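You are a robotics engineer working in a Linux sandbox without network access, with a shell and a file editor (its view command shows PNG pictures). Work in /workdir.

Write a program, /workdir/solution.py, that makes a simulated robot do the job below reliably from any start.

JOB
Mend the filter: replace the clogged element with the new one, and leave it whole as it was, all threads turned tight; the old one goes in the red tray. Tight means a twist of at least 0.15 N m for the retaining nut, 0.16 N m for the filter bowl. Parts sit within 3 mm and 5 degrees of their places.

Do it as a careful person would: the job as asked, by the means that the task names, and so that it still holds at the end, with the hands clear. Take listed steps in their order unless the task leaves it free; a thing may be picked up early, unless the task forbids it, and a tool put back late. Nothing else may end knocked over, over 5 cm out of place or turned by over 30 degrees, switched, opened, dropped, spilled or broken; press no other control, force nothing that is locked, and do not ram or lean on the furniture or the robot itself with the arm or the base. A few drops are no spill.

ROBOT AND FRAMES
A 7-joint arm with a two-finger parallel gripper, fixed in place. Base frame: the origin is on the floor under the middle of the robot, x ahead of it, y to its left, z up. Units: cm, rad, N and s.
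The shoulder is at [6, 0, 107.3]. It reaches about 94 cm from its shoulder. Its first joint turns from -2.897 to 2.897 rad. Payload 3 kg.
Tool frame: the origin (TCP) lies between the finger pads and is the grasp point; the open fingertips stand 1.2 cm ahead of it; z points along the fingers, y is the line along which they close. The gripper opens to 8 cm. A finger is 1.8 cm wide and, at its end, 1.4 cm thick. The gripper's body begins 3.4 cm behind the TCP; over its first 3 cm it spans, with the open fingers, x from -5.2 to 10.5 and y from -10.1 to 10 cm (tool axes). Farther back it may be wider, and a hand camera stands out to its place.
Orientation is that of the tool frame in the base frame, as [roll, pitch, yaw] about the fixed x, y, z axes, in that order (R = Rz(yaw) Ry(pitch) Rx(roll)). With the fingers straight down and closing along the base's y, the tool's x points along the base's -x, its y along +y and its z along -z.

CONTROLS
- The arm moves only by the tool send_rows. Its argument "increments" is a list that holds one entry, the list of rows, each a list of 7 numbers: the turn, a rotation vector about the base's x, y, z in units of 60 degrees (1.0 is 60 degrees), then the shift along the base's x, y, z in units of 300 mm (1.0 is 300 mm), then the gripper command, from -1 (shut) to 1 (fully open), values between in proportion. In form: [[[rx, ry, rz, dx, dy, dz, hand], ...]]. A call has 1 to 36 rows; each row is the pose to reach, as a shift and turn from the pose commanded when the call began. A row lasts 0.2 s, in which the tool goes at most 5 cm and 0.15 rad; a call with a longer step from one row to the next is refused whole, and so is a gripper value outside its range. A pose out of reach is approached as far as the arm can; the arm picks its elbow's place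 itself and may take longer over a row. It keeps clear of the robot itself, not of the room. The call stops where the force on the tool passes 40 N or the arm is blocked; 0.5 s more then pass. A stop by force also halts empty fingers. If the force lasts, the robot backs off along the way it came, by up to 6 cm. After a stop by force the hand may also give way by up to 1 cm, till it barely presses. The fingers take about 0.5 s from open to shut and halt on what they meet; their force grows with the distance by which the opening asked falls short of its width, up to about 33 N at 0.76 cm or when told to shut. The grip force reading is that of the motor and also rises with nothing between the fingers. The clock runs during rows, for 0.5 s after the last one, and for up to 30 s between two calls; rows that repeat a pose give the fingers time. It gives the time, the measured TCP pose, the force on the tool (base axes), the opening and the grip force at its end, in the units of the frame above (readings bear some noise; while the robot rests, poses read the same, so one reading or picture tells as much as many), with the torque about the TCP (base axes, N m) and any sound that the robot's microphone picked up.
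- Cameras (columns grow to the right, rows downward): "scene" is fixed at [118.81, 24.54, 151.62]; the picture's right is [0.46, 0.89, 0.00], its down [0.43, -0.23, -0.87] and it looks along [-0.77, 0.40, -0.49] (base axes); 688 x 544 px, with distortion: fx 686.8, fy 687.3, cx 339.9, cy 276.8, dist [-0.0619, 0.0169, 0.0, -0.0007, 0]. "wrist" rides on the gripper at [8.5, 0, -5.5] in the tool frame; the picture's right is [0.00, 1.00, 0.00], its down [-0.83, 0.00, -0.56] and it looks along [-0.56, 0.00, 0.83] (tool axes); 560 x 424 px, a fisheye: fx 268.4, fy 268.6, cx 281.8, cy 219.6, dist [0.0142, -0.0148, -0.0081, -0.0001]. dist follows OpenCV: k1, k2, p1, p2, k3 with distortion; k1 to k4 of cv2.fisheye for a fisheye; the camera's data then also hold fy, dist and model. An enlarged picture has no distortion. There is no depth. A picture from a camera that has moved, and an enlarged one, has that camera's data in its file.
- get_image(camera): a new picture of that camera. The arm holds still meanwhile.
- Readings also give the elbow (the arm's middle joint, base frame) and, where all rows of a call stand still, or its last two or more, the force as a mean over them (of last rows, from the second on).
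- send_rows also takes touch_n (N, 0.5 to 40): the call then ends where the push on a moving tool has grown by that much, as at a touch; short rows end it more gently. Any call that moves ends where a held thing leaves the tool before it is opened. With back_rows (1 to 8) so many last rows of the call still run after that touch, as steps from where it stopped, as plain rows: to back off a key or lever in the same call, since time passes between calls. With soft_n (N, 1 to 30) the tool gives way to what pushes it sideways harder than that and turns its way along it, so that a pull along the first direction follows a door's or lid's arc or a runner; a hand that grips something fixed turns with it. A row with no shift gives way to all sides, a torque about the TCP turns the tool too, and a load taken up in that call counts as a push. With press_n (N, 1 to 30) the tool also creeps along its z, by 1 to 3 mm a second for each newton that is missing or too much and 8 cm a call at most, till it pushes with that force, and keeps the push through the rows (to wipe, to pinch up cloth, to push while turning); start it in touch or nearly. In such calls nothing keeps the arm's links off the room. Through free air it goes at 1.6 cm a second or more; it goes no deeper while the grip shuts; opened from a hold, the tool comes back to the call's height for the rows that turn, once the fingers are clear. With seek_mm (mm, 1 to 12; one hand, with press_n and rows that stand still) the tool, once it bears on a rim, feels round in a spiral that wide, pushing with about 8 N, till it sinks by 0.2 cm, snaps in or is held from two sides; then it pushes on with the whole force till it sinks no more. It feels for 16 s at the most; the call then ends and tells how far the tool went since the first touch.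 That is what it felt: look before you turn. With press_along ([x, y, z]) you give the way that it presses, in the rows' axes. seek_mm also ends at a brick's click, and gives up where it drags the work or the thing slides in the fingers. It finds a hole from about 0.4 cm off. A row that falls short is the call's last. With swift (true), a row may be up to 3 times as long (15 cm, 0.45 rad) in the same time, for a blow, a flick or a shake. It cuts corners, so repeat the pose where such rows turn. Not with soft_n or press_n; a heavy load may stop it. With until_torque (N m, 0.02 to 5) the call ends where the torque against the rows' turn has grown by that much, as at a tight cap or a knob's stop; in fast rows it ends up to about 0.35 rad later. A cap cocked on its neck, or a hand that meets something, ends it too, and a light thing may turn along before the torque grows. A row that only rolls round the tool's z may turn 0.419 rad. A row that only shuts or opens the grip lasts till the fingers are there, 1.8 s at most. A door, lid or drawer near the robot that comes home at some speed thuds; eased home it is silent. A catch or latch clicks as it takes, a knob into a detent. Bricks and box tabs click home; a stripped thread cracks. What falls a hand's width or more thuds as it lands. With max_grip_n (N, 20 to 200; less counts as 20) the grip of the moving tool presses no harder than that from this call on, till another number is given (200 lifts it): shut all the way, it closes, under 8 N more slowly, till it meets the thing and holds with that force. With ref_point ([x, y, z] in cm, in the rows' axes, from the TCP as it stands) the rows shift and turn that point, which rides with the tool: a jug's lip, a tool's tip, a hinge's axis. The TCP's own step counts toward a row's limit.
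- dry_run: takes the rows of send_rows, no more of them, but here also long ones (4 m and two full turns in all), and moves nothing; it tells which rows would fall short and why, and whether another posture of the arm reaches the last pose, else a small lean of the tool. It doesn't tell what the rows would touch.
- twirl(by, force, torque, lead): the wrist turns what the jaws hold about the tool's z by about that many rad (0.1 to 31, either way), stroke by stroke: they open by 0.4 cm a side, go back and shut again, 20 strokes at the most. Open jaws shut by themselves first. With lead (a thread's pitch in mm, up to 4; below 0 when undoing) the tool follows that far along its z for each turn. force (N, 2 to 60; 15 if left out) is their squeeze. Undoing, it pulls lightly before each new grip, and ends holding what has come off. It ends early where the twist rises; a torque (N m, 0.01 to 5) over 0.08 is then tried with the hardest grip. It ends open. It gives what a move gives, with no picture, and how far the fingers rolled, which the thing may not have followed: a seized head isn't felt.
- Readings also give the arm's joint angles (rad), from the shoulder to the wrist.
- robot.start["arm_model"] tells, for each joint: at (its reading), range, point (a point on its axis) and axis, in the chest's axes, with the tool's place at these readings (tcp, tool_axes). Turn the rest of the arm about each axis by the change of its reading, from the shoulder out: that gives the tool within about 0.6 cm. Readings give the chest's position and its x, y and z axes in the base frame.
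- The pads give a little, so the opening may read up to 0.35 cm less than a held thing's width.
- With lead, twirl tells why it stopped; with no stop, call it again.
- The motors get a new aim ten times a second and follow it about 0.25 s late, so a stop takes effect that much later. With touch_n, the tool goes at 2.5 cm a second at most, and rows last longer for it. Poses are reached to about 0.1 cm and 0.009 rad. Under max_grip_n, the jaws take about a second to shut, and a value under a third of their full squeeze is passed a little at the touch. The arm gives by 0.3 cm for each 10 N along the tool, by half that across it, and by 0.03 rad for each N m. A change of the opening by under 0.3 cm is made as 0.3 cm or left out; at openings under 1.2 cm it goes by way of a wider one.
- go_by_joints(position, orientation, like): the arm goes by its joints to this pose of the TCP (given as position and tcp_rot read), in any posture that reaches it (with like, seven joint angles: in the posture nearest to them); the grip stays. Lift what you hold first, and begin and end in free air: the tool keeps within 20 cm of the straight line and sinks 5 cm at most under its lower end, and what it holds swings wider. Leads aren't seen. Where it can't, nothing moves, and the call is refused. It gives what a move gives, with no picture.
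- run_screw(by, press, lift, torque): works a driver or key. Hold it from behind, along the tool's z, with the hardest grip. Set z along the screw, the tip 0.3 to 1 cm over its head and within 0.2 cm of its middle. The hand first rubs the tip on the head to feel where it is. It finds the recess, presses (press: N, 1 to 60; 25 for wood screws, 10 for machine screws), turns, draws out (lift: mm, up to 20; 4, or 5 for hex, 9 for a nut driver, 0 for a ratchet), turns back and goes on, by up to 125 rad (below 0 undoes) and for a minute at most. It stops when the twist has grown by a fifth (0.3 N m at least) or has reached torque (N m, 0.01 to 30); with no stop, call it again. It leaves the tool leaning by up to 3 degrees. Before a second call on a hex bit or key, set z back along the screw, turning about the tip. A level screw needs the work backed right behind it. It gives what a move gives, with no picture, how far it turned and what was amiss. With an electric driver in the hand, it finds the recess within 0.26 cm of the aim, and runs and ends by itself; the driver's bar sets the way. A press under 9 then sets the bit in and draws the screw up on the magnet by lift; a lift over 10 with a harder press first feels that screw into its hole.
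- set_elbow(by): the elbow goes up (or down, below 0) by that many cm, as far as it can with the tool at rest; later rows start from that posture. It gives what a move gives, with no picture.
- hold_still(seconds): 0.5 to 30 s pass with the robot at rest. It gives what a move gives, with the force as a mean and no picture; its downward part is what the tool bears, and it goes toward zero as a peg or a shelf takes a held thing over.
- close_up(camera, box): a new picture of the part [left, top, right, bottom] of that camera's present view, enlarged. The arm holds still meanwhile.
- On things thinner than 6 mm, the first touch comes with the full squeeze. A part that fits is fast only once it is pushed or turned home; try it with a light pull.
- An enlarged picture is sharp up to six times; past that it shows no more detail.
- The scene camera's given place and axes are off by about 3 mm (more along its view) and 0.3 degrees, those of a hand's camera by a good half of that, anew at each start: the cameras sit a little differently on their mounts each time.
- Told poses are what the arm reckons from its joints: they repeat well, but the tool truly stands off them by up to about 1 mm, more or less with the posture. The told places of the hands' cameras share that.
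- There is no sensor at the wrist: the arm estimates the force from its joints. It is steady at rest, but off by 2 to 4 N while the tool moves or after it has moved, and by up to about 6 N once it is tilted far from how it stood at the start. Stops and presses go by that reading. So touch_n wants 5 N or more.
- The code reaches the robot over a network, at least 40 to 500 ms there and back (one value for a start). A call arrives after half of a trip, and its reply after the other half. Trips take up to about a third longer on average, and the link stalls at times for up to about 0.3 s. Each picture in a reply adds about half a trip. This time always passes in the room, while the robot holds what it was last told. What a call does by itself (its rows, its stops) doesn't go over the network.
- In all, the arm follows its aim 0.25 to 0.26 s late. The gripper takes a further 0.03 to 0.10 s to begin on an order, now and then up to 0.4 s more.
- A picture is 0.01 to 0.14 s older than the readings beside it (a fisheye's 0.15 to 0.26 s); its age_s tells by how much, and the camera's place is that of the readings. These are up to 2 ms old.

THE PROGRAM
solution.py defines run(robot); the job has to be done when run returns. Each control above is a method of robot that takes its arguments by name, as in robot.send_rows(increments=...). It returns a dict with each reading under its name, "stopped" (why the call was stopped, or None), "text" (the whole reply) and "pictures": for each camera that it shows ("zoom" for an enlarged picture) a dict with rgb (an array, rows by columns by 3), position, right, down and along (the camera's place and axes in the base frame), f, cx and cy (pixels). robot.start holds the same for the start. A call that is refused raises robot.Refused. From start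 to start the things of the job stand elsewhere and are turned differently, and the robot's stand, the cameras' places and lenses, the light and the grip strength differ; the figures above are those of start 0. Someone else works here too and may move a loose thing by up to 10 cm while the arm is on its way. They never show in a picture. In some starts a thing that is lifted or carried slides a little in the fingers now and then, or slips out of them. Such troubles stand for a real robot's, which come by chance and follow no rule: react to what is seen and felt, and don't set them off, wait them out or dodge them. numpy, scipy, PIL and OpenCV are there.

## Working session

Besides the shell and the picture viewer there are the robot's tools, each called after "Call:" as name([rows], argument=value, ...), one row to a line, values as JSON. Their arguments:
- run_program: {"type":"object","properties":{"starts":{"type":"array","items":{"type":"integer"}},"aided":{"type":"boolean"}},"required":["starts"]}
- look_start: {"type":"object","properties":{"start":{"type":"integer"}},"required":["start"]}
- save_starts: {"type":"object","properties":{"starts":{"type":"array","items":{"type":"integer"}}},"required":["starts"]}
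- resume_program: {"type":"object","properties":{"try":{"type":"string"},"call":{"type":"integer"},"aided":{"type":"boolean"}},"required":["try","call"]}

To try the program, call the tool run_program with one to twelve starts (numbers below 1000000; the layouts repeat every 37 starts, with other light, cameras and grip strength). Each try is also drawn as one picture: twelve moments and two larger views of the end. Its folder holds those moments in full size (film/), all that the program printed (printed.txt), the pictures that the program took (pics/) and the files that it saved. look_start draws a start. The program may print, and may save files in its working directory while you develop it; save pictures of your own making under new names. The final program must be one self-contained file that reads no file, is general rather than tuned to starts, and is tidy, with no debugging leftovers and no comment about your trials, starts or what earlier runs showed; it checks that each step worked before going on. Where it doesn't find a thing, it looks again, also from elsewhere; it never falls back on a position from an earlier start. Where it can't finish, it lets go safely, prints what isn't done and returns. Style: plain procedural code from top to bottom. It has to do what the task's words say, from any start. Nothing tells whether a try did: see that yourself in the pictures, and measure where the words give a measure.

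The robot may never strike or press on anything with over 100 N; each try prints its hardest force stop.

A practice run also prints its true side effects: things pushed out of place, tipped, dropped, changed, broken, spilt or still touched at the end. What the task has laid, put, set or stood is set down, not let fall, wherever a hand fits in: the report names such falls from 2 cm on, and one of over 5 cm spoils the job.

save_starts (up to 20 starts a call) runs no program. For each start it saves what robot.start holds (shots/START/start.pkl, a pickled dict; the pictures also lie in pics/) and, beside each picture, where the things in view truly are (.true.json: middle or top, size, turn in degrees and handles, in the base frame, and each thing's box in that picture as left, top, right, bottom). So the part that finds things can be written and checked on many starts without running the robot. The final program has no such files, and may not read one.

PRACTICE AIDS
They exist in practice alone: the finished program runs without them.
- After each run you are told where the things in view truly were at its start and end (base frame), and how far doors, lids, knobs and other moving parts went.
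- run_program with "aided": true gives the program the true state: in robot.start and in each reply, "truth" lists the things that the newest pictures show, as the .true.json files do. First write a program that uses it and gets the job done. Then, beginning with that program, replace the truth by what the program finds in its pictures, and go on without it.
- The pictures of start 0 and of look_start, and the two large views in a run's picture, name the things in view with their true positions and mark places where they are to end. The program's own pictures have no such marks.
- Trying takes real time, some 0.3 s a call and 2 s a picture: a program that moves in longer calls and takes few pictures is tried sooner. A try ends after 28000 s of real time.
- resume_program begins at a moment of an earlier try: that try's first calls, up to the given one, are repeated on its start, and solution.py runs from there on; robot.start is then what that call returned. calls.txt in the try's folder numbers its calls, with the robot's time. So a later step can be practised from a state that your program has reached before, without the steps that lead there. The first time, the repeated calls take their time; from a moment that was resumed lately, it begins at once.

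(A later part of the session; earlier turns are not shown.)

Call:
run_program(starts=[38,40,43,44,55,57,59,60], aided=true)

```text
start 38: the program ran to its end; ended at 1309 s after 437 calls; force stops 0; side effects: none; picture: runs/031_start38/film.png
truly, at the start (base frame, cm): new element middle [34.2, 62.1, 76.6], turned -8.0 degrees; retaining nut middle [12.5, 62.4, 83.3], turned -45.0 degrees; filter bowl middle [12.5, 62.4, 82.7], turned -45.0 degrees; clogged element middle [12.5, 62.4, 79.8], turned -45.0 degrees; red tray top [3.3, 74.5, 74.4], turned 135.0 degrees; air supply lever middle [42.6, 48.0, 81.7], turned to 0.0 degrees (shut 0.0, open 90.0); hose plug middle [36.1, 35.1, 74.7], turned -133.0 degrees; hose plug middle [37.1, 39.5, 74.7], turned -133.0 degrees; hose plug middle [41.6, 40.6, 74.7], turned -133.0 degrees; hose plug middle [31.6, 34.0, 74.7], turned -133.0 degrees; hose plug middle [30.5, 29.6, 74.7], turned -133.0 degrees
truly, at the end (base frame, cm): new element middle [12.5, 62.5, 79.8], turned -107.0 degrees; retaining nut middle [12.5, 62.4, 83.3], turned 63.0 degrees; filter bowl middle [12.5, 62.4, 82.7], turned -22.0 degrees; clogged element middle [3.4, 74.5, 77.0], turned -45.0 degrees; red tray top [3.3, 74.5, 74.4], turned 135.0 degrees; waste tray middle [3.3, 74.5, 75.7], turned -45.0 degrees; clamp ring middle [-2.8, 83.4, 74.4], turned 135.0 degrees; lens clip middle [-16.6, 76.0, 74.9], turned -45.0 degrees; long scan lens middle [-12.0, 82.0, 75.3], turned -45.0 degrees; leaflet middle [24.0, 88.2, 87.3], turned -43.0 degrees; rotor nut middle [2.8, 89.1, 74.8], turned -45.0 degrees; lens clip middle [-20.9, 80.3, 74.9], turned -45.0 degrees; polygon mirror middle [-8.8, 89.4, 74.6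], turned -45.0 degrees; beam sensor middle [-3.2, 95.1, 75.5], turned -45.0 degrees
truly, parts that move: air supply lever turns from 0 (shut) to 90 (open) degrees: 0 at the start, 0 to 0 on the way, 0 at the end
Trying again, as the new element slipped out of the fingers.
The filter is mended: new element in, nut and bowl tight, old element in the tray.

start 40: the program ran to its end; ended at 948 s after 319 calls; force stops 0; side effects: none; picture: runs/031_start40/film.png
truly, at the start (base frame, cm): new element middle [40.7, 58.5, 76.6], turned -15.0 degrees; retaining nut middle [24.7, 68.0, 83.3], turned 0.0 degrees; filter bowl middle [24.7, 68.0, 82.7], turned 0.0 degrees; clogged element middle [24.7, 68.0, 79.8], turned 0.0 degrees; red tray top [9.7, 70.0, 74.4], turned 180.0 degrees; lens clip middle [-11.5, 57.0, 74.9], turned 0.0 degrees; lens clip middle [-5.5, 57.0, 74.9], turned 0.0 degrees; long scan lens middle [-6.5, 64.5, 75.3], turned 0.0 degrees; polygon mirror middle [-9.5, 72.0, 74.6], turned 0.0 degrees; scan head plate middle [-33.0, 70.0, 77.0], turned 0.0 degrees
truly, at the end (base frame, cm): new element middle [24.7, 68.0, 79.8], turned 15.0 degrees; retaining nut middle [24.7, 68.0, 83.3], turned 17.0 degrees; filter bowl middle [24.7, 68.0, 82.7], turned 37.0 degrees; clogged element middle [9.7, 69.9, 77.0], turned 15.0 degrees; red tray top [9.7, 70.0, 74.4], turned 180.0 degrees; waste tray middle [9.7, 70.0, 75.7], turned 0.0 degrees; lens clip middle [-5.5, 57.0, 74.9], turned 0.0 degrees; long scan lens middle [-6.5, 64.5, 75.3], turned 0.0 degrees; clamp ring middle [-1.0, 72.0, 74.4], turned 180.0 degrees; rotor nut middle [-1.0, 80.0, 74.8], turned 0.0 degrees; lens clip middle [-11.5, 57.0, 74.9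], turned 0.0 degrees; polygon mirror middle [-9.5, 72.0, 74.6], turned 0.0 degrees; beam sensor middle [-9.5, 80.0, 75.5], turned 0.0 degrees
truly, parts that move: air supply lever turns from 0 (shut) to 90 (open) degrees: 0 at the start, 0 to 0 on the way, 0 at the end
The filter is mended: new element in, nut and bowl tight, old element in the tray.

start 43: the program ran to its end; ended at 1099 s after 335 calls; force stops 0; side effects: none; picture: runs/031_start43/film.png
truly, at the start (base frame, cm): new element middle [39.8, 68.8, 76.6], turned 131.0 degrees; retaining nut middle [19.7, 78.0, 83.3], turned 0.0 degrees; filter bowl middle [19.7, 78.0, 82.7], turned 0.0 degrees; clogged element middle [19.7, 78.0, 79.8], turned 0.0 degrees; red tray top [4.7, 80.0, 74.4], turned 180.0 degrees
truly, at the end (base frame, cm): new element middle [19.7, 78.0, 79.8], turned -169.0 degrees; retaining nut middle [19.7, 78.0, 83.3], turned 143.0 degrees; filter bowl middle [19.7, 78.0, 82.7], turned 115.0 degrees; clogged element middle [4.7, 79.2, 77.0], turned 150.0 degrees; red tray top [4.7, 80.0, 74.4], turned 180.0 degrees; lens clip middle [-10.5, 67.0, 74.9], turned 0.0 degrees; waste tray middle [4.7, 80.0, 75.7], turned 0.0 degrees; long scan lens middle [-11.5, 74.5, 75.3], turned 0.0 degrees; lens clip middle [-16.5, 67.0, 74.9], turned 0.0 degrees; clamp ring middle [-6.0, 82.0, 74.4], turned 180.0 degrees; polygon mirror middle [-14.5, 82.0, 74.6], turned 0.0 degrees; rotor nut middle [-6.0, 90.0, 74.8], turned 0.0 degrees; beam sensor middle [-14.5, 90.0, 75.5], turned 0.0 degrees
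truly, parts that move: air supply lever turns from 0 (shut) to 90 (open) degrees: 0 at the start, 0 to 0 on the way, 0 at the end
Trying again, as a pose was out of the arm's reach.
Trying again, as a pose was out of the arm's reach.
The filter is mended: new element in, nut and bowl tight, old element in the tray.

start 44: the program ran to its end; ended at 980 s after 346 calls; force stops 2, the hardest at 40 N; side effects: none; picture: runs/031_start44/film.png
truly, at the start (base frame, cm): new element middle [44.8, 69.3, 76.6], turned 30.0 degrees; retaining nut middle [19.7, 73.0, 83.3], turned 0.0 degrees; filter bowl middle [19.7, 73.0, 82.7], turned 0.0 degrees; clogged element middle [19.7, 73.0, 79.8], turned 0.0 degrees; red tray top [4.7, 75.0, 74.4], turned 180.0 degrees
truly, at the end (base frame, cm): new element middle [19.7, 73.0, 79.8], turned 30.0 degrees; retaining nut middle [19.7, 73.0, 83.3], turned -123.0 degrees; filter bowl middle [19.7, 73.0, 82.7], turned 20.0 degrees; clogged element middle [4.7, 75.1, 77.0], turned 30.0 degrees; red tray top [4.7, 75.0, 74.4], turned 180.0 degrees; waste tray middle [4.7, 75.0, 75.7], turned 0.0 degrees; lens clip middle [-10.5, 62.0, 74.9], turned 0.0 degrees; long scan lens middle [-11.5, 69.5, 75.3], turned 0.0 degrees; clamp ring middle [-6.0, 77.0, 74.4], turned 180.0 degrees; lens clip middle [-16.5, 62.0, 74.9], turned 0.0 degrees; polygon mirror middle [-14.5, 77.0, 74.6], turned 0.0 degrees; rotor nut middle [-6.0, 85.0, 74.8], turned 0.0 degrees; beam sensor middle [-14.5, 85.0, 75.5], turned 0.0 degrees
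truly, parts that move: air supply lever turns from 0 (shut) to 90 (open) degrees: 0 at the start, 0 to 0 on the way, 0 at the end
The filter is mended: new element in, nut and bowl tight, old element in the tray.

start 55: the program ran to its end; ended at 1083 s after 310 calls; force stops 0; side effects: none; picture: runs/031_start55/film.png
truly, at the start (base frame, cm): new element middle [37.1, 76.3, 76.6], turned 108.0 degrees; retaining nut middle [24.7, 73.0, 83.3], turned 0.0 degrees; filter bowl middle [24.7, 73.0, 82.7], turned 0.0 degrees; clogged element middle [24.7, 73.0, 79.8], turned 0.0 degrees; red tray top [9.7, 75.0, 74.4], turned 180.0 degrees; lens clip middle [-5.5, 62.0, 74.9], turned 0.0 degrees; lens clip middle [-11.5, 62.0, 74.9], turned 0.0 degrees; long scan lens middle [-6.5, 69.5, 75.3], turned 0.0 degrees; waste tray middle [9.7, 75.0, 75.7], turned 0.0 degrees
truly, at the end (base frame, cm): new element middle [24.7, 73.0, 79.8], turned 125.0 degrees; retaining nut middle [24.7, 73.0, 83.3], turned -22.0 degrees; filter bowl middle [24.7, 73.0, 82.7], turned 10.0 degrees; clogged element middle [9.9, 75.0, 77.0], turned 0.0 degrees; red tray top [9.7, 75.0, 74.4], turned 180.0 degrees; waste tray middle [9.7, 75.0, 75.7], turned 0.0 degrees; lens clip middle [-5.5, 62.0, 74.9], turned 0.0 degrees; long scan lens middle [-6.5, 69.5, 75.3], turned 0.0 degrees; clamp ring middle [-1.0, 77.0, 74.4], turned 180.0 degrees; lens clip middle [-11.5, 62.0, 74.9], turned 0.0 degrees; polygon mirror middle [-9.5, 77.0, 74.6], turned 0.0 degrees; rotor nut middle [-1.0, 85.0, 74.8], turned 0.0 degrees; beam sensor middle [-9.5, 85.0, 75.5], turned 0.0 degrees
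truly, parts that move: air supply lever turns from 0 (shut) to 90 (open) degrees: 0 at the start, 0 to 0 on the way, 0 at the end
The filter is mended: new element in, nut and bowl tight, old element in the tray.

start 57: the program ran to its end; ended at 2290 s after 803 calls; force stops 0; side effects: none; picture: runs/031_start57/film.png
truly, at the start (base frame, cm): new element middle [61.9, 54.7, 76.6], turned -114.0 degrees; retaining nut middle [64.7, 43.0, 83.3], turned 0.0 degrees; filter bowl middle [64.7, 43.0, 82.7], turned 0.0 degrees; clogged element middle [64.7, 43.0, 79.8], turned 0.0 degrees; red tray top [49.7, 45.0, 74.4], turned 180.0 degrees; long scan lens middle [33.5, 39.5, 75.3], turned 0.0 degrees; lens clip middle [34.5, 32.0, 74.9], turned 0.0 degrees; lens clip middle [28.5, 32.0, 74.9], turned 0.0 degrees; polygon mirror middle [30.5, 47.0, 74.6], turned 0.0 degrees; clamp ring middle [39.0, 47.0, 74.4], turned 180.0 degrees; beam sensor middle [30.5, 55.0, 75.5], turned 0.0 degrees; waste tray middle [49.7, 45.0, 75.7], turned 0.0 degrees; rotor nut middle [39.0, 55.0, 74.8], turned 0.0 degrees; scan head plate middle [7.0, 45.0, 77.0], turned 0.0 degrees
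truly, at the end (base frame, cm): new element middle [64.8, 43.0, 79.8], turned -144.0 degrees; retaining nut middle [64.7, 43.0, 83.3], turned -171.0 degrees; filter bowl middle [64.7, 43.0, 82.7], turned 14.0 degrees; clogged element middle [49.7, 44.9, 77.0], turned 15.0 degrees; red tray top [49.7, 45.0, 74.4], turned 180.0 degrees; waste tray middle [49.7, 45.0, 75.7], turned 0.0 degrees; clamp ring middle [39.0, 47.0, 74.4], turned 180.0 degrees; rotor nut middle [39.0, 55.0, 74.8], turned 0.0 degrees; long scan lens middle [33.5, 39.5, 75.3], turned 0.0 degrees; lens clip middle [34.5, 32.0, 74.9], turned 0.0 degrees; polygon mirror middle [30.5, 47.0, 74.6], turned 0.0 degrees; beam sensor middle [30.5, 55.0, 75.5], turned 0.0 degrees; lens clip middle [28.5, 32.0, 74.9], turned 0.0 degrees; leaflet middle [54.2, 77.1, 87.3], turned 14.0 degrees
truly, parts that move: air supply lever turns from 0 (shut) to 90 (open) degrees: 0 at the start, 0 to 0 on the way, 0 at the end
Trying again, as the nut slipped out of the fingers.
Trying again, as the nut doesn't stand up.
The filter is mended: new element in, nut and bowl tight, old element in the tray.

start 59: the program ran to its end; ended at 1088 s after 332 calls; force stops 0; side effects: none; picture: runs/031_start59/film.png
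truly, at the start (base frame, cm): new element middle [9.5, 67.7, 76.6], turned 36.0 degrees; retaining nut middle [14.7, 78.0, 83.3], turned 0.0 degrees; filter bowl middle [14.7, 78.0, 82.7], turned 0.0 degrees; clogged element middle [14.7, 78.0, 79.8], turned 0.0 degrees; red tray top [-0.3, 80.0, 74.4], turned 180.0 degrees
truly, at the end (base frame, cm): new element middle [14.7, 78.0, 79.8], turned 140.0 degrees; retaining nut middle [14.7, 78.0, 83.3], turned -63.0 degrees; filter bowl middle [14.7, 78.0, 82.7], turned 15.0 degrees; clogged element middle [-0.2, 79.0, 77.0], turned 90.0 degrees; red tray top [-0.3, 80.0, 74.4], turned 180.0 degrees; lens clip middle [-15.5, 67.0, 74.9], turned 0.0 degrees; waste tray middle [-0.3, 80.0, 75.7], turned 0.0 degrees; long scan lens middle [-16.5, 74.5, 75.3], turned 0.0 degrees; lens clip middle [-21.5, 67.0, 74.9], turned 0.0 degrees; clamp ring middle [-11.0, 82.0, 74.4], turned 180.0 degrees; polygon mirror middle [-19.5, 82.0, 74.6], turned 0.0 degrees; rotor nut middle [-11.0, 90.0, 74.8], turned 0.0 degrees; beam sensor middle [-19.5, 90.0, 75.5], turned 0.0 degrees
truly, parts that move: air supply lever turns from 0 (shut) to 90 (open) degrees: 0 at the start, 0 to 0 on the way, 0 at the end
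Trying again, as the new element isn't where it was.
The filter is mended: new element in, nut and bowl tight, old element in the tray.

start 60: the program ran to its end; ended at 1169 s after 376 calls; force stops 0; side effects: none; picture: runs/031_start60/film.png
truly, at the start (base frame, cm): new element middle [56.0, 63.2, 76.6], turned 109.0 degrees; retaining nut middle [29.7, 73.0, 83.3], turned 0.0 degrees; filter bowl middle [29.7, 73.0, 82.7], turned 0.0 degrees; clogged element middle [29.7, 73.0, 79.8], turned 0.0 degrees; red tray top [14.7, 75.0, 74.4], turned -180.0 degrees
truly, at the end (base frame, cm): new element middle [29.7, 73.0, 79.8], turned 69.0 degrees; retaining nut middle [29.7, 73.0, 83.3], turned 61.0 degrees; filter bowl middle [29.7, 73.0, 82.7], turned 13.0 degrees; clogged element middle [14.6, 75.1, 77.0], turned 14.0 degrees; red tray top [14.7, 75.0, 74.4], turned 180.0 degrees; lens clip middle [-0.5, 62.0, 74.9], turned 0.0 degrees; waste tray middle [14.7, 75.0, 75.7], turned 0.0 degrees; long scan lens middle [-1.5, 69.5, 75.3], turned 0.0 degrees; clamp ring middle [4.0, 77.0, 74.4], turned -180.0 degrees; lens clip middle [-6.5, 62.0, 74.9], turned 0.0 degrees; polygon mirror middle [-4.5, 77.0, 74.6], turned 0.0 degrees; rotor nut middle [4.0, 85.0, 74.8], turned 0.0 degrees; beam sensor middle [-4.5, 85.0, 75.5], turned 0.0 degrees
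truly, parts that move: air supply lever turns from 0 (shut) to 90 (open) degrees: 0 at the start, 0 to 0 on the way, 0 at the end
Trying again, as the new element slipped out of the fingers.
Trying again, as a pose was out of the arm's reach.
The filter is mended: new element in, nut and bowl tight, old element in the tray.
```

```bash
cd /workdir && ls && cat build.sh && wc -l p*.py && cat p1_see.py
```

```text
__pycache__
bak
body.py
body_survey.py
build.sh
data.py
dbg.py
dev.py
dims.py
drop.py
finds.py
geo.py
held.py
lg.sh
lib0.py
mont.py
old_p4.py
ov.py
p1_see.py
p2_arm.py
p3_find.py
p4_job.py
pics
prog.py
reg.py
resume.py
runs
shots
shots.py
solution.py
start0
v
#!/bin/sh
cd /workdir; cat p1_see.py p2_arm.py p3_find.py p4_job.py > prog.py
if [ "$1" = final ]; then cp prog.py solution.py; else cat prog.py dev.py $2 > solution.py; fi
python3 -m py_compile solution.py; wc -l prog.py
   285 p1_see.py
   225 p2_arm.py
   205 p3_find.py
   399 p4_job.py
  1114 prog.py
  2228 total
"""Replaces the element of a bench filter: bowl off, nut off, old element out, new one in, nut and bowl on, tight."""
import cv2
import numpy as np
from scipy import ndimage, spatial
from scipy.spatial.transform import Rotation

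BENCH = 74.0
SHOULDER = np.array([6.0, 0.0, 107.3])
UP = np.array([0.0, 0.0, 1.0])
LEVEL = np.eye(3)


# ---------------------------------------------------------------- shapes

def unit(v):
    return v / np.maximum(np.linalg.norm(v, axis=-1, keepdims=True), 1e-9)


def turned(vector):
    return Rotation.from_rotvec(vector).as_matrix()


def drum(radius, low, high, tone=0.0):
    """A cylinder about z. Its tone is its contrast with what lies round it: below 0 dark, above 0 pale."""
    return dict(middle=np.array([0, 0, (low + high) / 2]), half=np.array([0, 0, (high - low) / 2]),
                radius=radius, tone=tone)


def block(xs, ys, zs, tone=0.0):
    spans = np.array([xs, ys, zs], float)
    return dict(middle=spans.mean(axis=1), half=np.ptp(spans, axis=1) / 2, radius=0.0, tone=tone)


def edge_samples(piece, spacing):
    """Samples along a piece's edges: point, direction, the normals of the two faces that meet there, tone, and the
    least steepness of view that shows them, which matters for a hole drawn as a piece with no height."""
    if piece["radius"]:
        angles = np.linspace(0, 2 * np.pi, int(8 / spacing) * 2 + 1, endpoint=False)
        corners = piece["radius"] / np.cos(angles[1] / 2) * np.c_[np.cos(angles), np.sin(angles), 0 * angles]
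    else:
        corners = np.array([[-1, -1, 0], [1, -1, 0], [1, 1, 0], [-1, 1, 0]]) * piece["half"]
    sides = np.roll(corners, -1, axis=0) - corners
    normals = unit(np.cross(sides, UP))
    rise = piece["half"][2] * UP
    rows = []
    for i, (corner, side) in enumerate(zip(corners + piece["middle"], sides)):
        count = max(1, round(np.linalg.norm(side) / spacing))
        for share in (np.arange(count) + 0.5) / count:
            rows += [[*(corner + share * side + end * rise), *unit(side), *normals[i], *(end * UP)] for end in (-1, 1)]
        count = round(2 * rise[2] / spacing)
        for share in (np.arange(count) + 0.5) / max(count, 1):
            rows.append([*(corner + (2 * share - 1) * rise), *UP, *normals[i], *normals[i - 1]])
    return np.c_[rows, np.tile([piece["tone"], -1.0 if rise[2] else 0.35], (len(rows), 1))]


def shape(*pieces, origin=0.0, spacing=0.6, layer="tone", **facts):
    """A rigid thing, its origin so high over its foot, with fine edge samples to fit and rough ones to search."""
    pieces = [dict(piece, middle=piece["middle"] - origin * UP) for piece in pieces]
    fine, rough = (np.vstack([edge_samples(piece, step) for piece in pieces]) for step in (spacing, 2.2 * spacing))
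    return dict(facts, pieces=pieces, origin=origin, layer=layer, points=fine[:, :3],
                fine=fine[fine[:, 12] != 0], rough=rough[rough[:, 12] != 0])


def distance(points, pieces, place, turn):
    """Signed distance of base-frame points from the pieces of a thing at that pose."""
    local = (points - place) @ turn
    nearest = np.full(local.shape[:-1], np.inf)
    for piece in pieces:
        x, y, z = np.moveaxis(abs(local - piece["middle"]) - piece["half"], -1, 0)
        flat = np.hypot(np.maximum(x, 0), np.maximum(y, 0)) + np.minimum(np.maximum(x, y), 0) - piece["radius"]
        nearest = np.minimum(nearest, np.hypot(np.maximum(flat, 0), np.maximum(z, 0)) + np.minimum(np.maximum(flat, z), 0))
    return nearest


def fingers(opening):
    half = opening / 2
    return [block((-0.9, 0.9), sorted((side * half, side * (half + thick))), zs)
            for side in (-1, 1) for thick, zs in ((1.5, (-1.2, 1.2)), (2.8, (-3.4, -1.2)))]


PALM = shape(block((-5.2, 3.5), (-10.1, 10.1), (-11, -3.4)), block((3.5, 10.5), (-3.5, 3.5), (-9, -3.4)),
             drum(6.5, -30, -11), spacing=2)
PLATE = block((-6, 6), (-5, 5), (0, 0.6), -0.25)
FILTER = shape(dict(PLATE, tone=-0.15), drum(2.89, 3.2, 12.05, -0.15), drum(1.65, 12.05, 14.2, -0.15))
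BOARD_LEAN = turned([-0.49, 0, 0])
FLOORS = {"head": (0.6, 3.2), "tray": (0.4,)}     # how high a part rests on the first pieces of these things
PARTS = {"bowl", "nut", "old element", "new element"}

# Of a part: width is where the fingers take it; grip and side_grip are how far from its middle along its axis they
# take it standing and lying; rests are the (tilt, height of its middle) in which it can lie on the bench; seat is
# the height of its middle over the bench when fitted; thread is how much higher it sits before it is screwed down;
# sure is how much of its outline the pictures must bear out before a thing counts as found.
THINGS = {
    "head": shape(PLATE, drum(3.57, 0.6, 3.2), block((-5.8, 5.8), (-0.9, 0.9), (0.6, 2.8)), drum(0.3, 3.2, 9.6)),
    "tray": shape(block((-5.5, 5.5), (-5.5, 5.5), (0, 3.5), 0.25), layer="pink", sure=0.5),
    "board": shape(block((-21, 21), (0, 0.3), (0, 30), 0.15), *[block((-21, 21), (0, 0.3), (z, z)) for z in range(2, 30, 2)],
                   spacing=1.2),
    "bowl": shape(drum(2.87, 0, 1.3, -0.2), drum(2.8, 0, 8.85, -0.04), drum(2.89, 8.4, 8.85, -0.3),
                  drum(1.58, 8.85, 11, -0.2), origin=5.5, width=3.3, grip=5.0, side_grip=5.0,
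                  rests=[(0, 5.5), (np.pi / 2, 2.88)], seat=8.7, thread=0.55, pitch=2, sure=0.55),
    "nut": shape(drum(1.58, 0, 0.35, 0.15), drum(1.25, 0.35, 1.8, 0.1), drum(0.33, 1.8, 1.8, -0.2), origin=0.9,
                 width=2.5, grip=1.05, side_grip=0.75, rests=[(0, 0.9), (np.pi, 0.9), (1.73, 1.42)],
                 seat=9.3, thread=0.7, pitch=1, sure=0.82),
    "old element": shape(drum(1.98, 0, 5.2, -0.4), origin=2.6, width=3.95, grip=1.7, side_grip=0.0,
                         rests=[(0, 2.6), (np.pi / 2, 1.98)], seat=5.8, thread=0.0, sure=0.6),
    "new element": shape(drum(1.98, 0, 0.4, -0.25), drum(1.85, 0.4, 4.8, -0.08), drum(1.98, 4.8, 5.2, -0.45), origin=2.6,
                         width=3.95, grip=1.7, side_grip=1.4, rests=[(0, 2.6), (np.pi / 2, 1.98)], seat=5.8, thread=0.0,
                         sure=0.6),
}


# ---------------------------------------------------------------- pictures

def as_view(picture):
    view = dict(picture, position=np.array(picture["position"], float), hiders=[],
                axes=np.array([picture["right"], picture["down"], picture["along"]], float).T)
    red, green, blue = cv2.split(cv2.GaussianBlur(picture["rgb"].astype(np.float32), (0, 0), 0.6))
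    view["tone"] = 0.3 * red + green + blue + 5
    view["pink"] = np.maximum(red - 2 * green + blue, 40) + 40
    return view


def remounted(view, error):
    """The view with its camera shifted and turned by an error given in the camera's own axes."""
    return dict(view, position=view["position"] + view["axes"] @ error[:3], axes=view["axes"] @ turned(error[3:]))


def project(view, points):
    """Pixels of base-frame points, and whether the picture holds them."""
    x, y, z = ((points - view["position"]) @ view["axes"]).T
    if view.get("model") == "fisheye":
        off = np.maximum(np.hypot(x, y), 1e-9)
        angle = np.arctan2(off, z)
        scale = angle * np.polyval([*view["dist"][::-1], 1], angle ** 2) / off
        a, b, seen = x * scale, y * scale, (angle < 1.05) & (y < 0.76 * z)
    else:
        k1, k2, p1, p2, k3 = view.get("dist", [0] * 5)
        a, b = x / np.maximum(z, 1), y / np.maximum(z, 1)
        r2 = a * a + b * b
        scale, seen = np.polyval([k3, k2, k1, 1], r2), (z > 1) & (r2 < 1)
        a, b = a * scale + 2 * p1 * a * b + p2 * (r2 + 2 * a * a), b * scale + p1 * (r2 + 2 * b * b) + 2 * p2 * a * b
    u, v = view["f"] * a + view["cx"] - 0.5, view.get("fy", view["f"]) * b + view["cy"] - 0.5
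    rows, columns = view["tone"].shape
    return u, v, seen & (u > 1) & (v > 1) & (u < columns - 2) & (v < rows - 2)


def sample(view, points, layer="tone"):
    """A layer of the picture at base-frame points; NaN where the picture doesn't hold them."""
    u, v, seen = project(view, points.reshape(-1, 3))
    values = np.full(len(u), np.nan)
    values[seen] = ndimage.map_coordinates(view[layer], [v[seen], u[seen]], order=1)
    return values.reshape(points.shape[:-1])


def hidden(view, points, hiders, margin=0.0):
    """Whether any of the (pieces, place, turn) stands between these points and the camera."""
    rays = view["position"] - points
    steps = points[:, None] + np.linspace(0, 0.9, 60)[:, None] ** 1.5 * rays[:, None]
    return np.any([distance(steps, *hider).min(axis=1) < margin for hider in hiders] + [np.zeros(len(points), bool)], axis=0)


def outline(view, edges, places, turn):
    """The edge samples on a thing's outline at each place: which place, point, outward direction and tone."""
    points, along, first, second = (edges[:, k:k + 3] @ turn.T for k in (0, 3, 6, 9))
    to_camera = view["position"] - places
    facing = [to_camera @ normal.T - np.sum(points * normal, axis=1) for normal in (first, second)]
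    owner, index = np.nonzero((facing[0] * facing[1] < 0) & (unit(to_camera) @ turn[:, 2:] > edges[:, 13]))
    across = unit(np.cross(along[index], to_camera[owner] - points[index]))
    across *= np.sign(np.sum(across * (first + second)[index], axis=1))[:, None]
    return owner, places[owner] + points[index], across, edges[index, 12]


def open_outline(view, thing, place, turn):
    """The outline samples of a thing at one pose that nothing hides, and that have no piece of like tone behind them."""
    _, points, across, tone = outline(view, thing["fine"], place[None], turn)
    itself, nearer = [(thing["pieces"], place, turn)], unit(view["position"] - points)
    keep = ~hidden(view, points + 0.05 * across + 0.1 * nearer, itself) & ~hidden(view, points, view["hiders"], 0.15)
    for sign in np.unique(np.sign(tone)):
        alike = [piece for piece in thing["pieces"] if sign * piece["tone"] >= 0.1]
        keep &= (sign * tone < 0) | ~hidden(view, points + 0.1 * across - 3 * nearer, [(alike, place, turn)])
    return points[keep], across[keep], tone[keep]


def agreement(view, points, across, tone, probe, layer):
    """How much of its expected contrast each outline sample shows; NaN outside the picture."""
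    inside, outside = sample(view, points - probe * across, layer), sample(view, points + probe * across, layer)
    return np.clip(np.sign(tone) * (inside - outside) / (inside + outside), -abs(tone), abs(tone))


def rough_match(views, thing, places, turn, probe):
    """How well the pictures show the thing's outline at each of many places, up to 1."""
    shown, expected, whole = np.zeros((3, len(places)))
    for view in views:
        owner, points, across, tone = outline(view, thing["rough"], places, turn)
        contrast = agreement(view, points, across, tone, probe, thing["layer"])
        shown += np.bincount(owner, np.nan_to_num(contrast), len(places))
        expected += np.bincount(owner, np.isfinite(contrast) * abs(tone), len(places))
        whole += np.bincount(owner, abs(tone), len(places))
    return shown / np.maximum(expected, 0.4 * whole + 1e-9)


def fine_match(views, thing, place, turn):
    """How well the pictures show the thing's unhidden outline at exactly this pose, up to 1."""
    shown, expected, count = 0.0, 1e-9, 0
    for view in views:
        points, across, tone = open_outline(view, thing, place, turn)
        probe = np.clip(1.6 * np.linalg.norm(place - view["position"]) / view["f"], 0.13, 0.4)
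        contrast = agreement(view, points, across, tone, probe, thing["layer"])
        seen = np.isfinite(contrast)
        shown, expected, count = shown + contrast[seen].sum(), expected + abs(tone[seen]).sum(), count + seen.sum()
    return shown / expected * min(1.0, count / 20)


def edge_offsets(view, thing, place, turn, reach):
    """Outline samples, their outward directions, how far out the picture has each edge, and how clearly."""
    points, across, tone = open_outline(view, thing, place, turn)
    stride = np.maximum(reach / 8, 0.3 * np.linalg.norm(points - view["position"], axis=1) / view["f"])
    lines = points[:, None] + (stride[:, None] * np.arange(-11, 12))[..., None] * across[:, None]
    profile = np.nan_to_num(sample(view, lines, thing["layer"]))
    drop = (profile[:, :-6] - profile[:, 6:]) / (profile.mean(axis=1) * tone + 1e-9)[:, None] * profile.all(axis=1)[:, None]
    spots = np.arange(-8, 9)
    best = np.argmax(drop * (1 - 0.4 * (spots / 8) ** 2), axis=1)
    peak = drop[np.arange(len(best)), best]
    crest = np.maximum(drop - 0.6 * peak[:, None], 0) * (abs(spots - spots[best][:, None]) <= 4)
    offset = stride * (crest @ spots) / np.maximum(crest.sum(axis=1), 1e-9)
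    return points, across, offset, np.clip(peak - 0.2, 0, 1) * np.minimum(abs(tone) / 0.2, 1)


def refine(views, thing, place, turn, give, reach, axes=LEVEL, mount=None):
    """Fits a thing's pose to the pictures' edges. The six numbers of give say how freely it shifts along and turns
    about each of the axes. With mount, the error of the camera's mount is fitted too and added to it."""
    give = np.r_[give, [0.12] * 3, [0.002] * 3] if mount is not None else np.r_[give, [0] * 6]
    moved = np.zeros(12)
    for width in np.maximum(reach * np.array([1, 1, 0.6, 0.4, 0.25, 0.2]), 0.14):
        rows, offsets, weights = [], [], []
        for view in views:
            view = remounted(view, give[6:] * moved[6:])
            points, across, offset, clarity = edge_offsets(view, thing, place, turn, width)
            rows.append(np.c_[across @ axes, np.cross(points - place, across) @ axes, -across @ view["axes"],
                              -np.cross(points - view["position"], across) @ view["axes"]])
            offsets.append(offset)
            weights.append(clarity)
        rows, offsets, weights = np.vstack(rows) * give, np.concatenate(offsets), np.concatenate(weights)
        step = np.zeros(12)
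        for tolerance in np.array([2, 1, 0.5, 0.3, 0.3, 0.3]) * width:
            pull = rows.T * weights / (1 + ((offsets - rows @ step) / tolerance) ** 2) ** 2 / 0.08 ** 2
            step = np.linalg.solve(pull @ rows + np.eye(12), pull @ offsets - moved)
        moved += step
        place, turn = place + axes @ (give * step)[:3], turned(axes @ (give * step)[3:6]) @ turn
    if mount is not None:
        mount += give[6:] * moved[6:]
    return place, turn


def grid(centre, radius, step, z=BENCH):
    steps = np.arange(-round(radius / step), round(radius / step) + 1) * step
    offsets = np.stack(np.meshgrid(steps, steps), axis=-1).reshape(-1, 2)
    offsets = offsets[np.linalg.norm(offsets, axis=1) <= radius]
    return np.c_[centre[:2] + offsets, np.full(len(offsets), z)]


def yaws(count, span=2 * np.pi):
    return [turned(UP * span * k / count) for k in range(count)]


def search(views, thing, places, turns, probe, count=4):
    """The best few (score, place, turn) of a thing among the given places and turns, set apart from each other."""
    scores = np.array([rough_match(views, thing, places, turn, probe) for turn in turns])
    best, scores, found = scores.argmax(axis=0), scores.max(axis=0), []
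    while len(found) < count and np.any(scores > 0):
        k = np.argmax(scores)
        found.append((scores[k], places[k], turns[best[k]]))
        scores[np.linalg.norm(places - places[k], axis=1) < 4 * probe] = 0
    return found


def best_of(fits):
    return max([(0.0, None, None), *fits], key=lambda fit: fit[0])


def fits_among(views, thing, places, turns, probe, give, count=1, axes=LEVEL):
    """Searches, fits the best few, and gives the (score, place, turn) of each."""
    poses = [refine(views, thing, place, turn, give, 1.5 * probe, axes)
             for _, place, turn in search(views, thing, places, turns, probe, count)]
    return [(fine_match(views, thing, *pose), *pose) for pose in poses]
```

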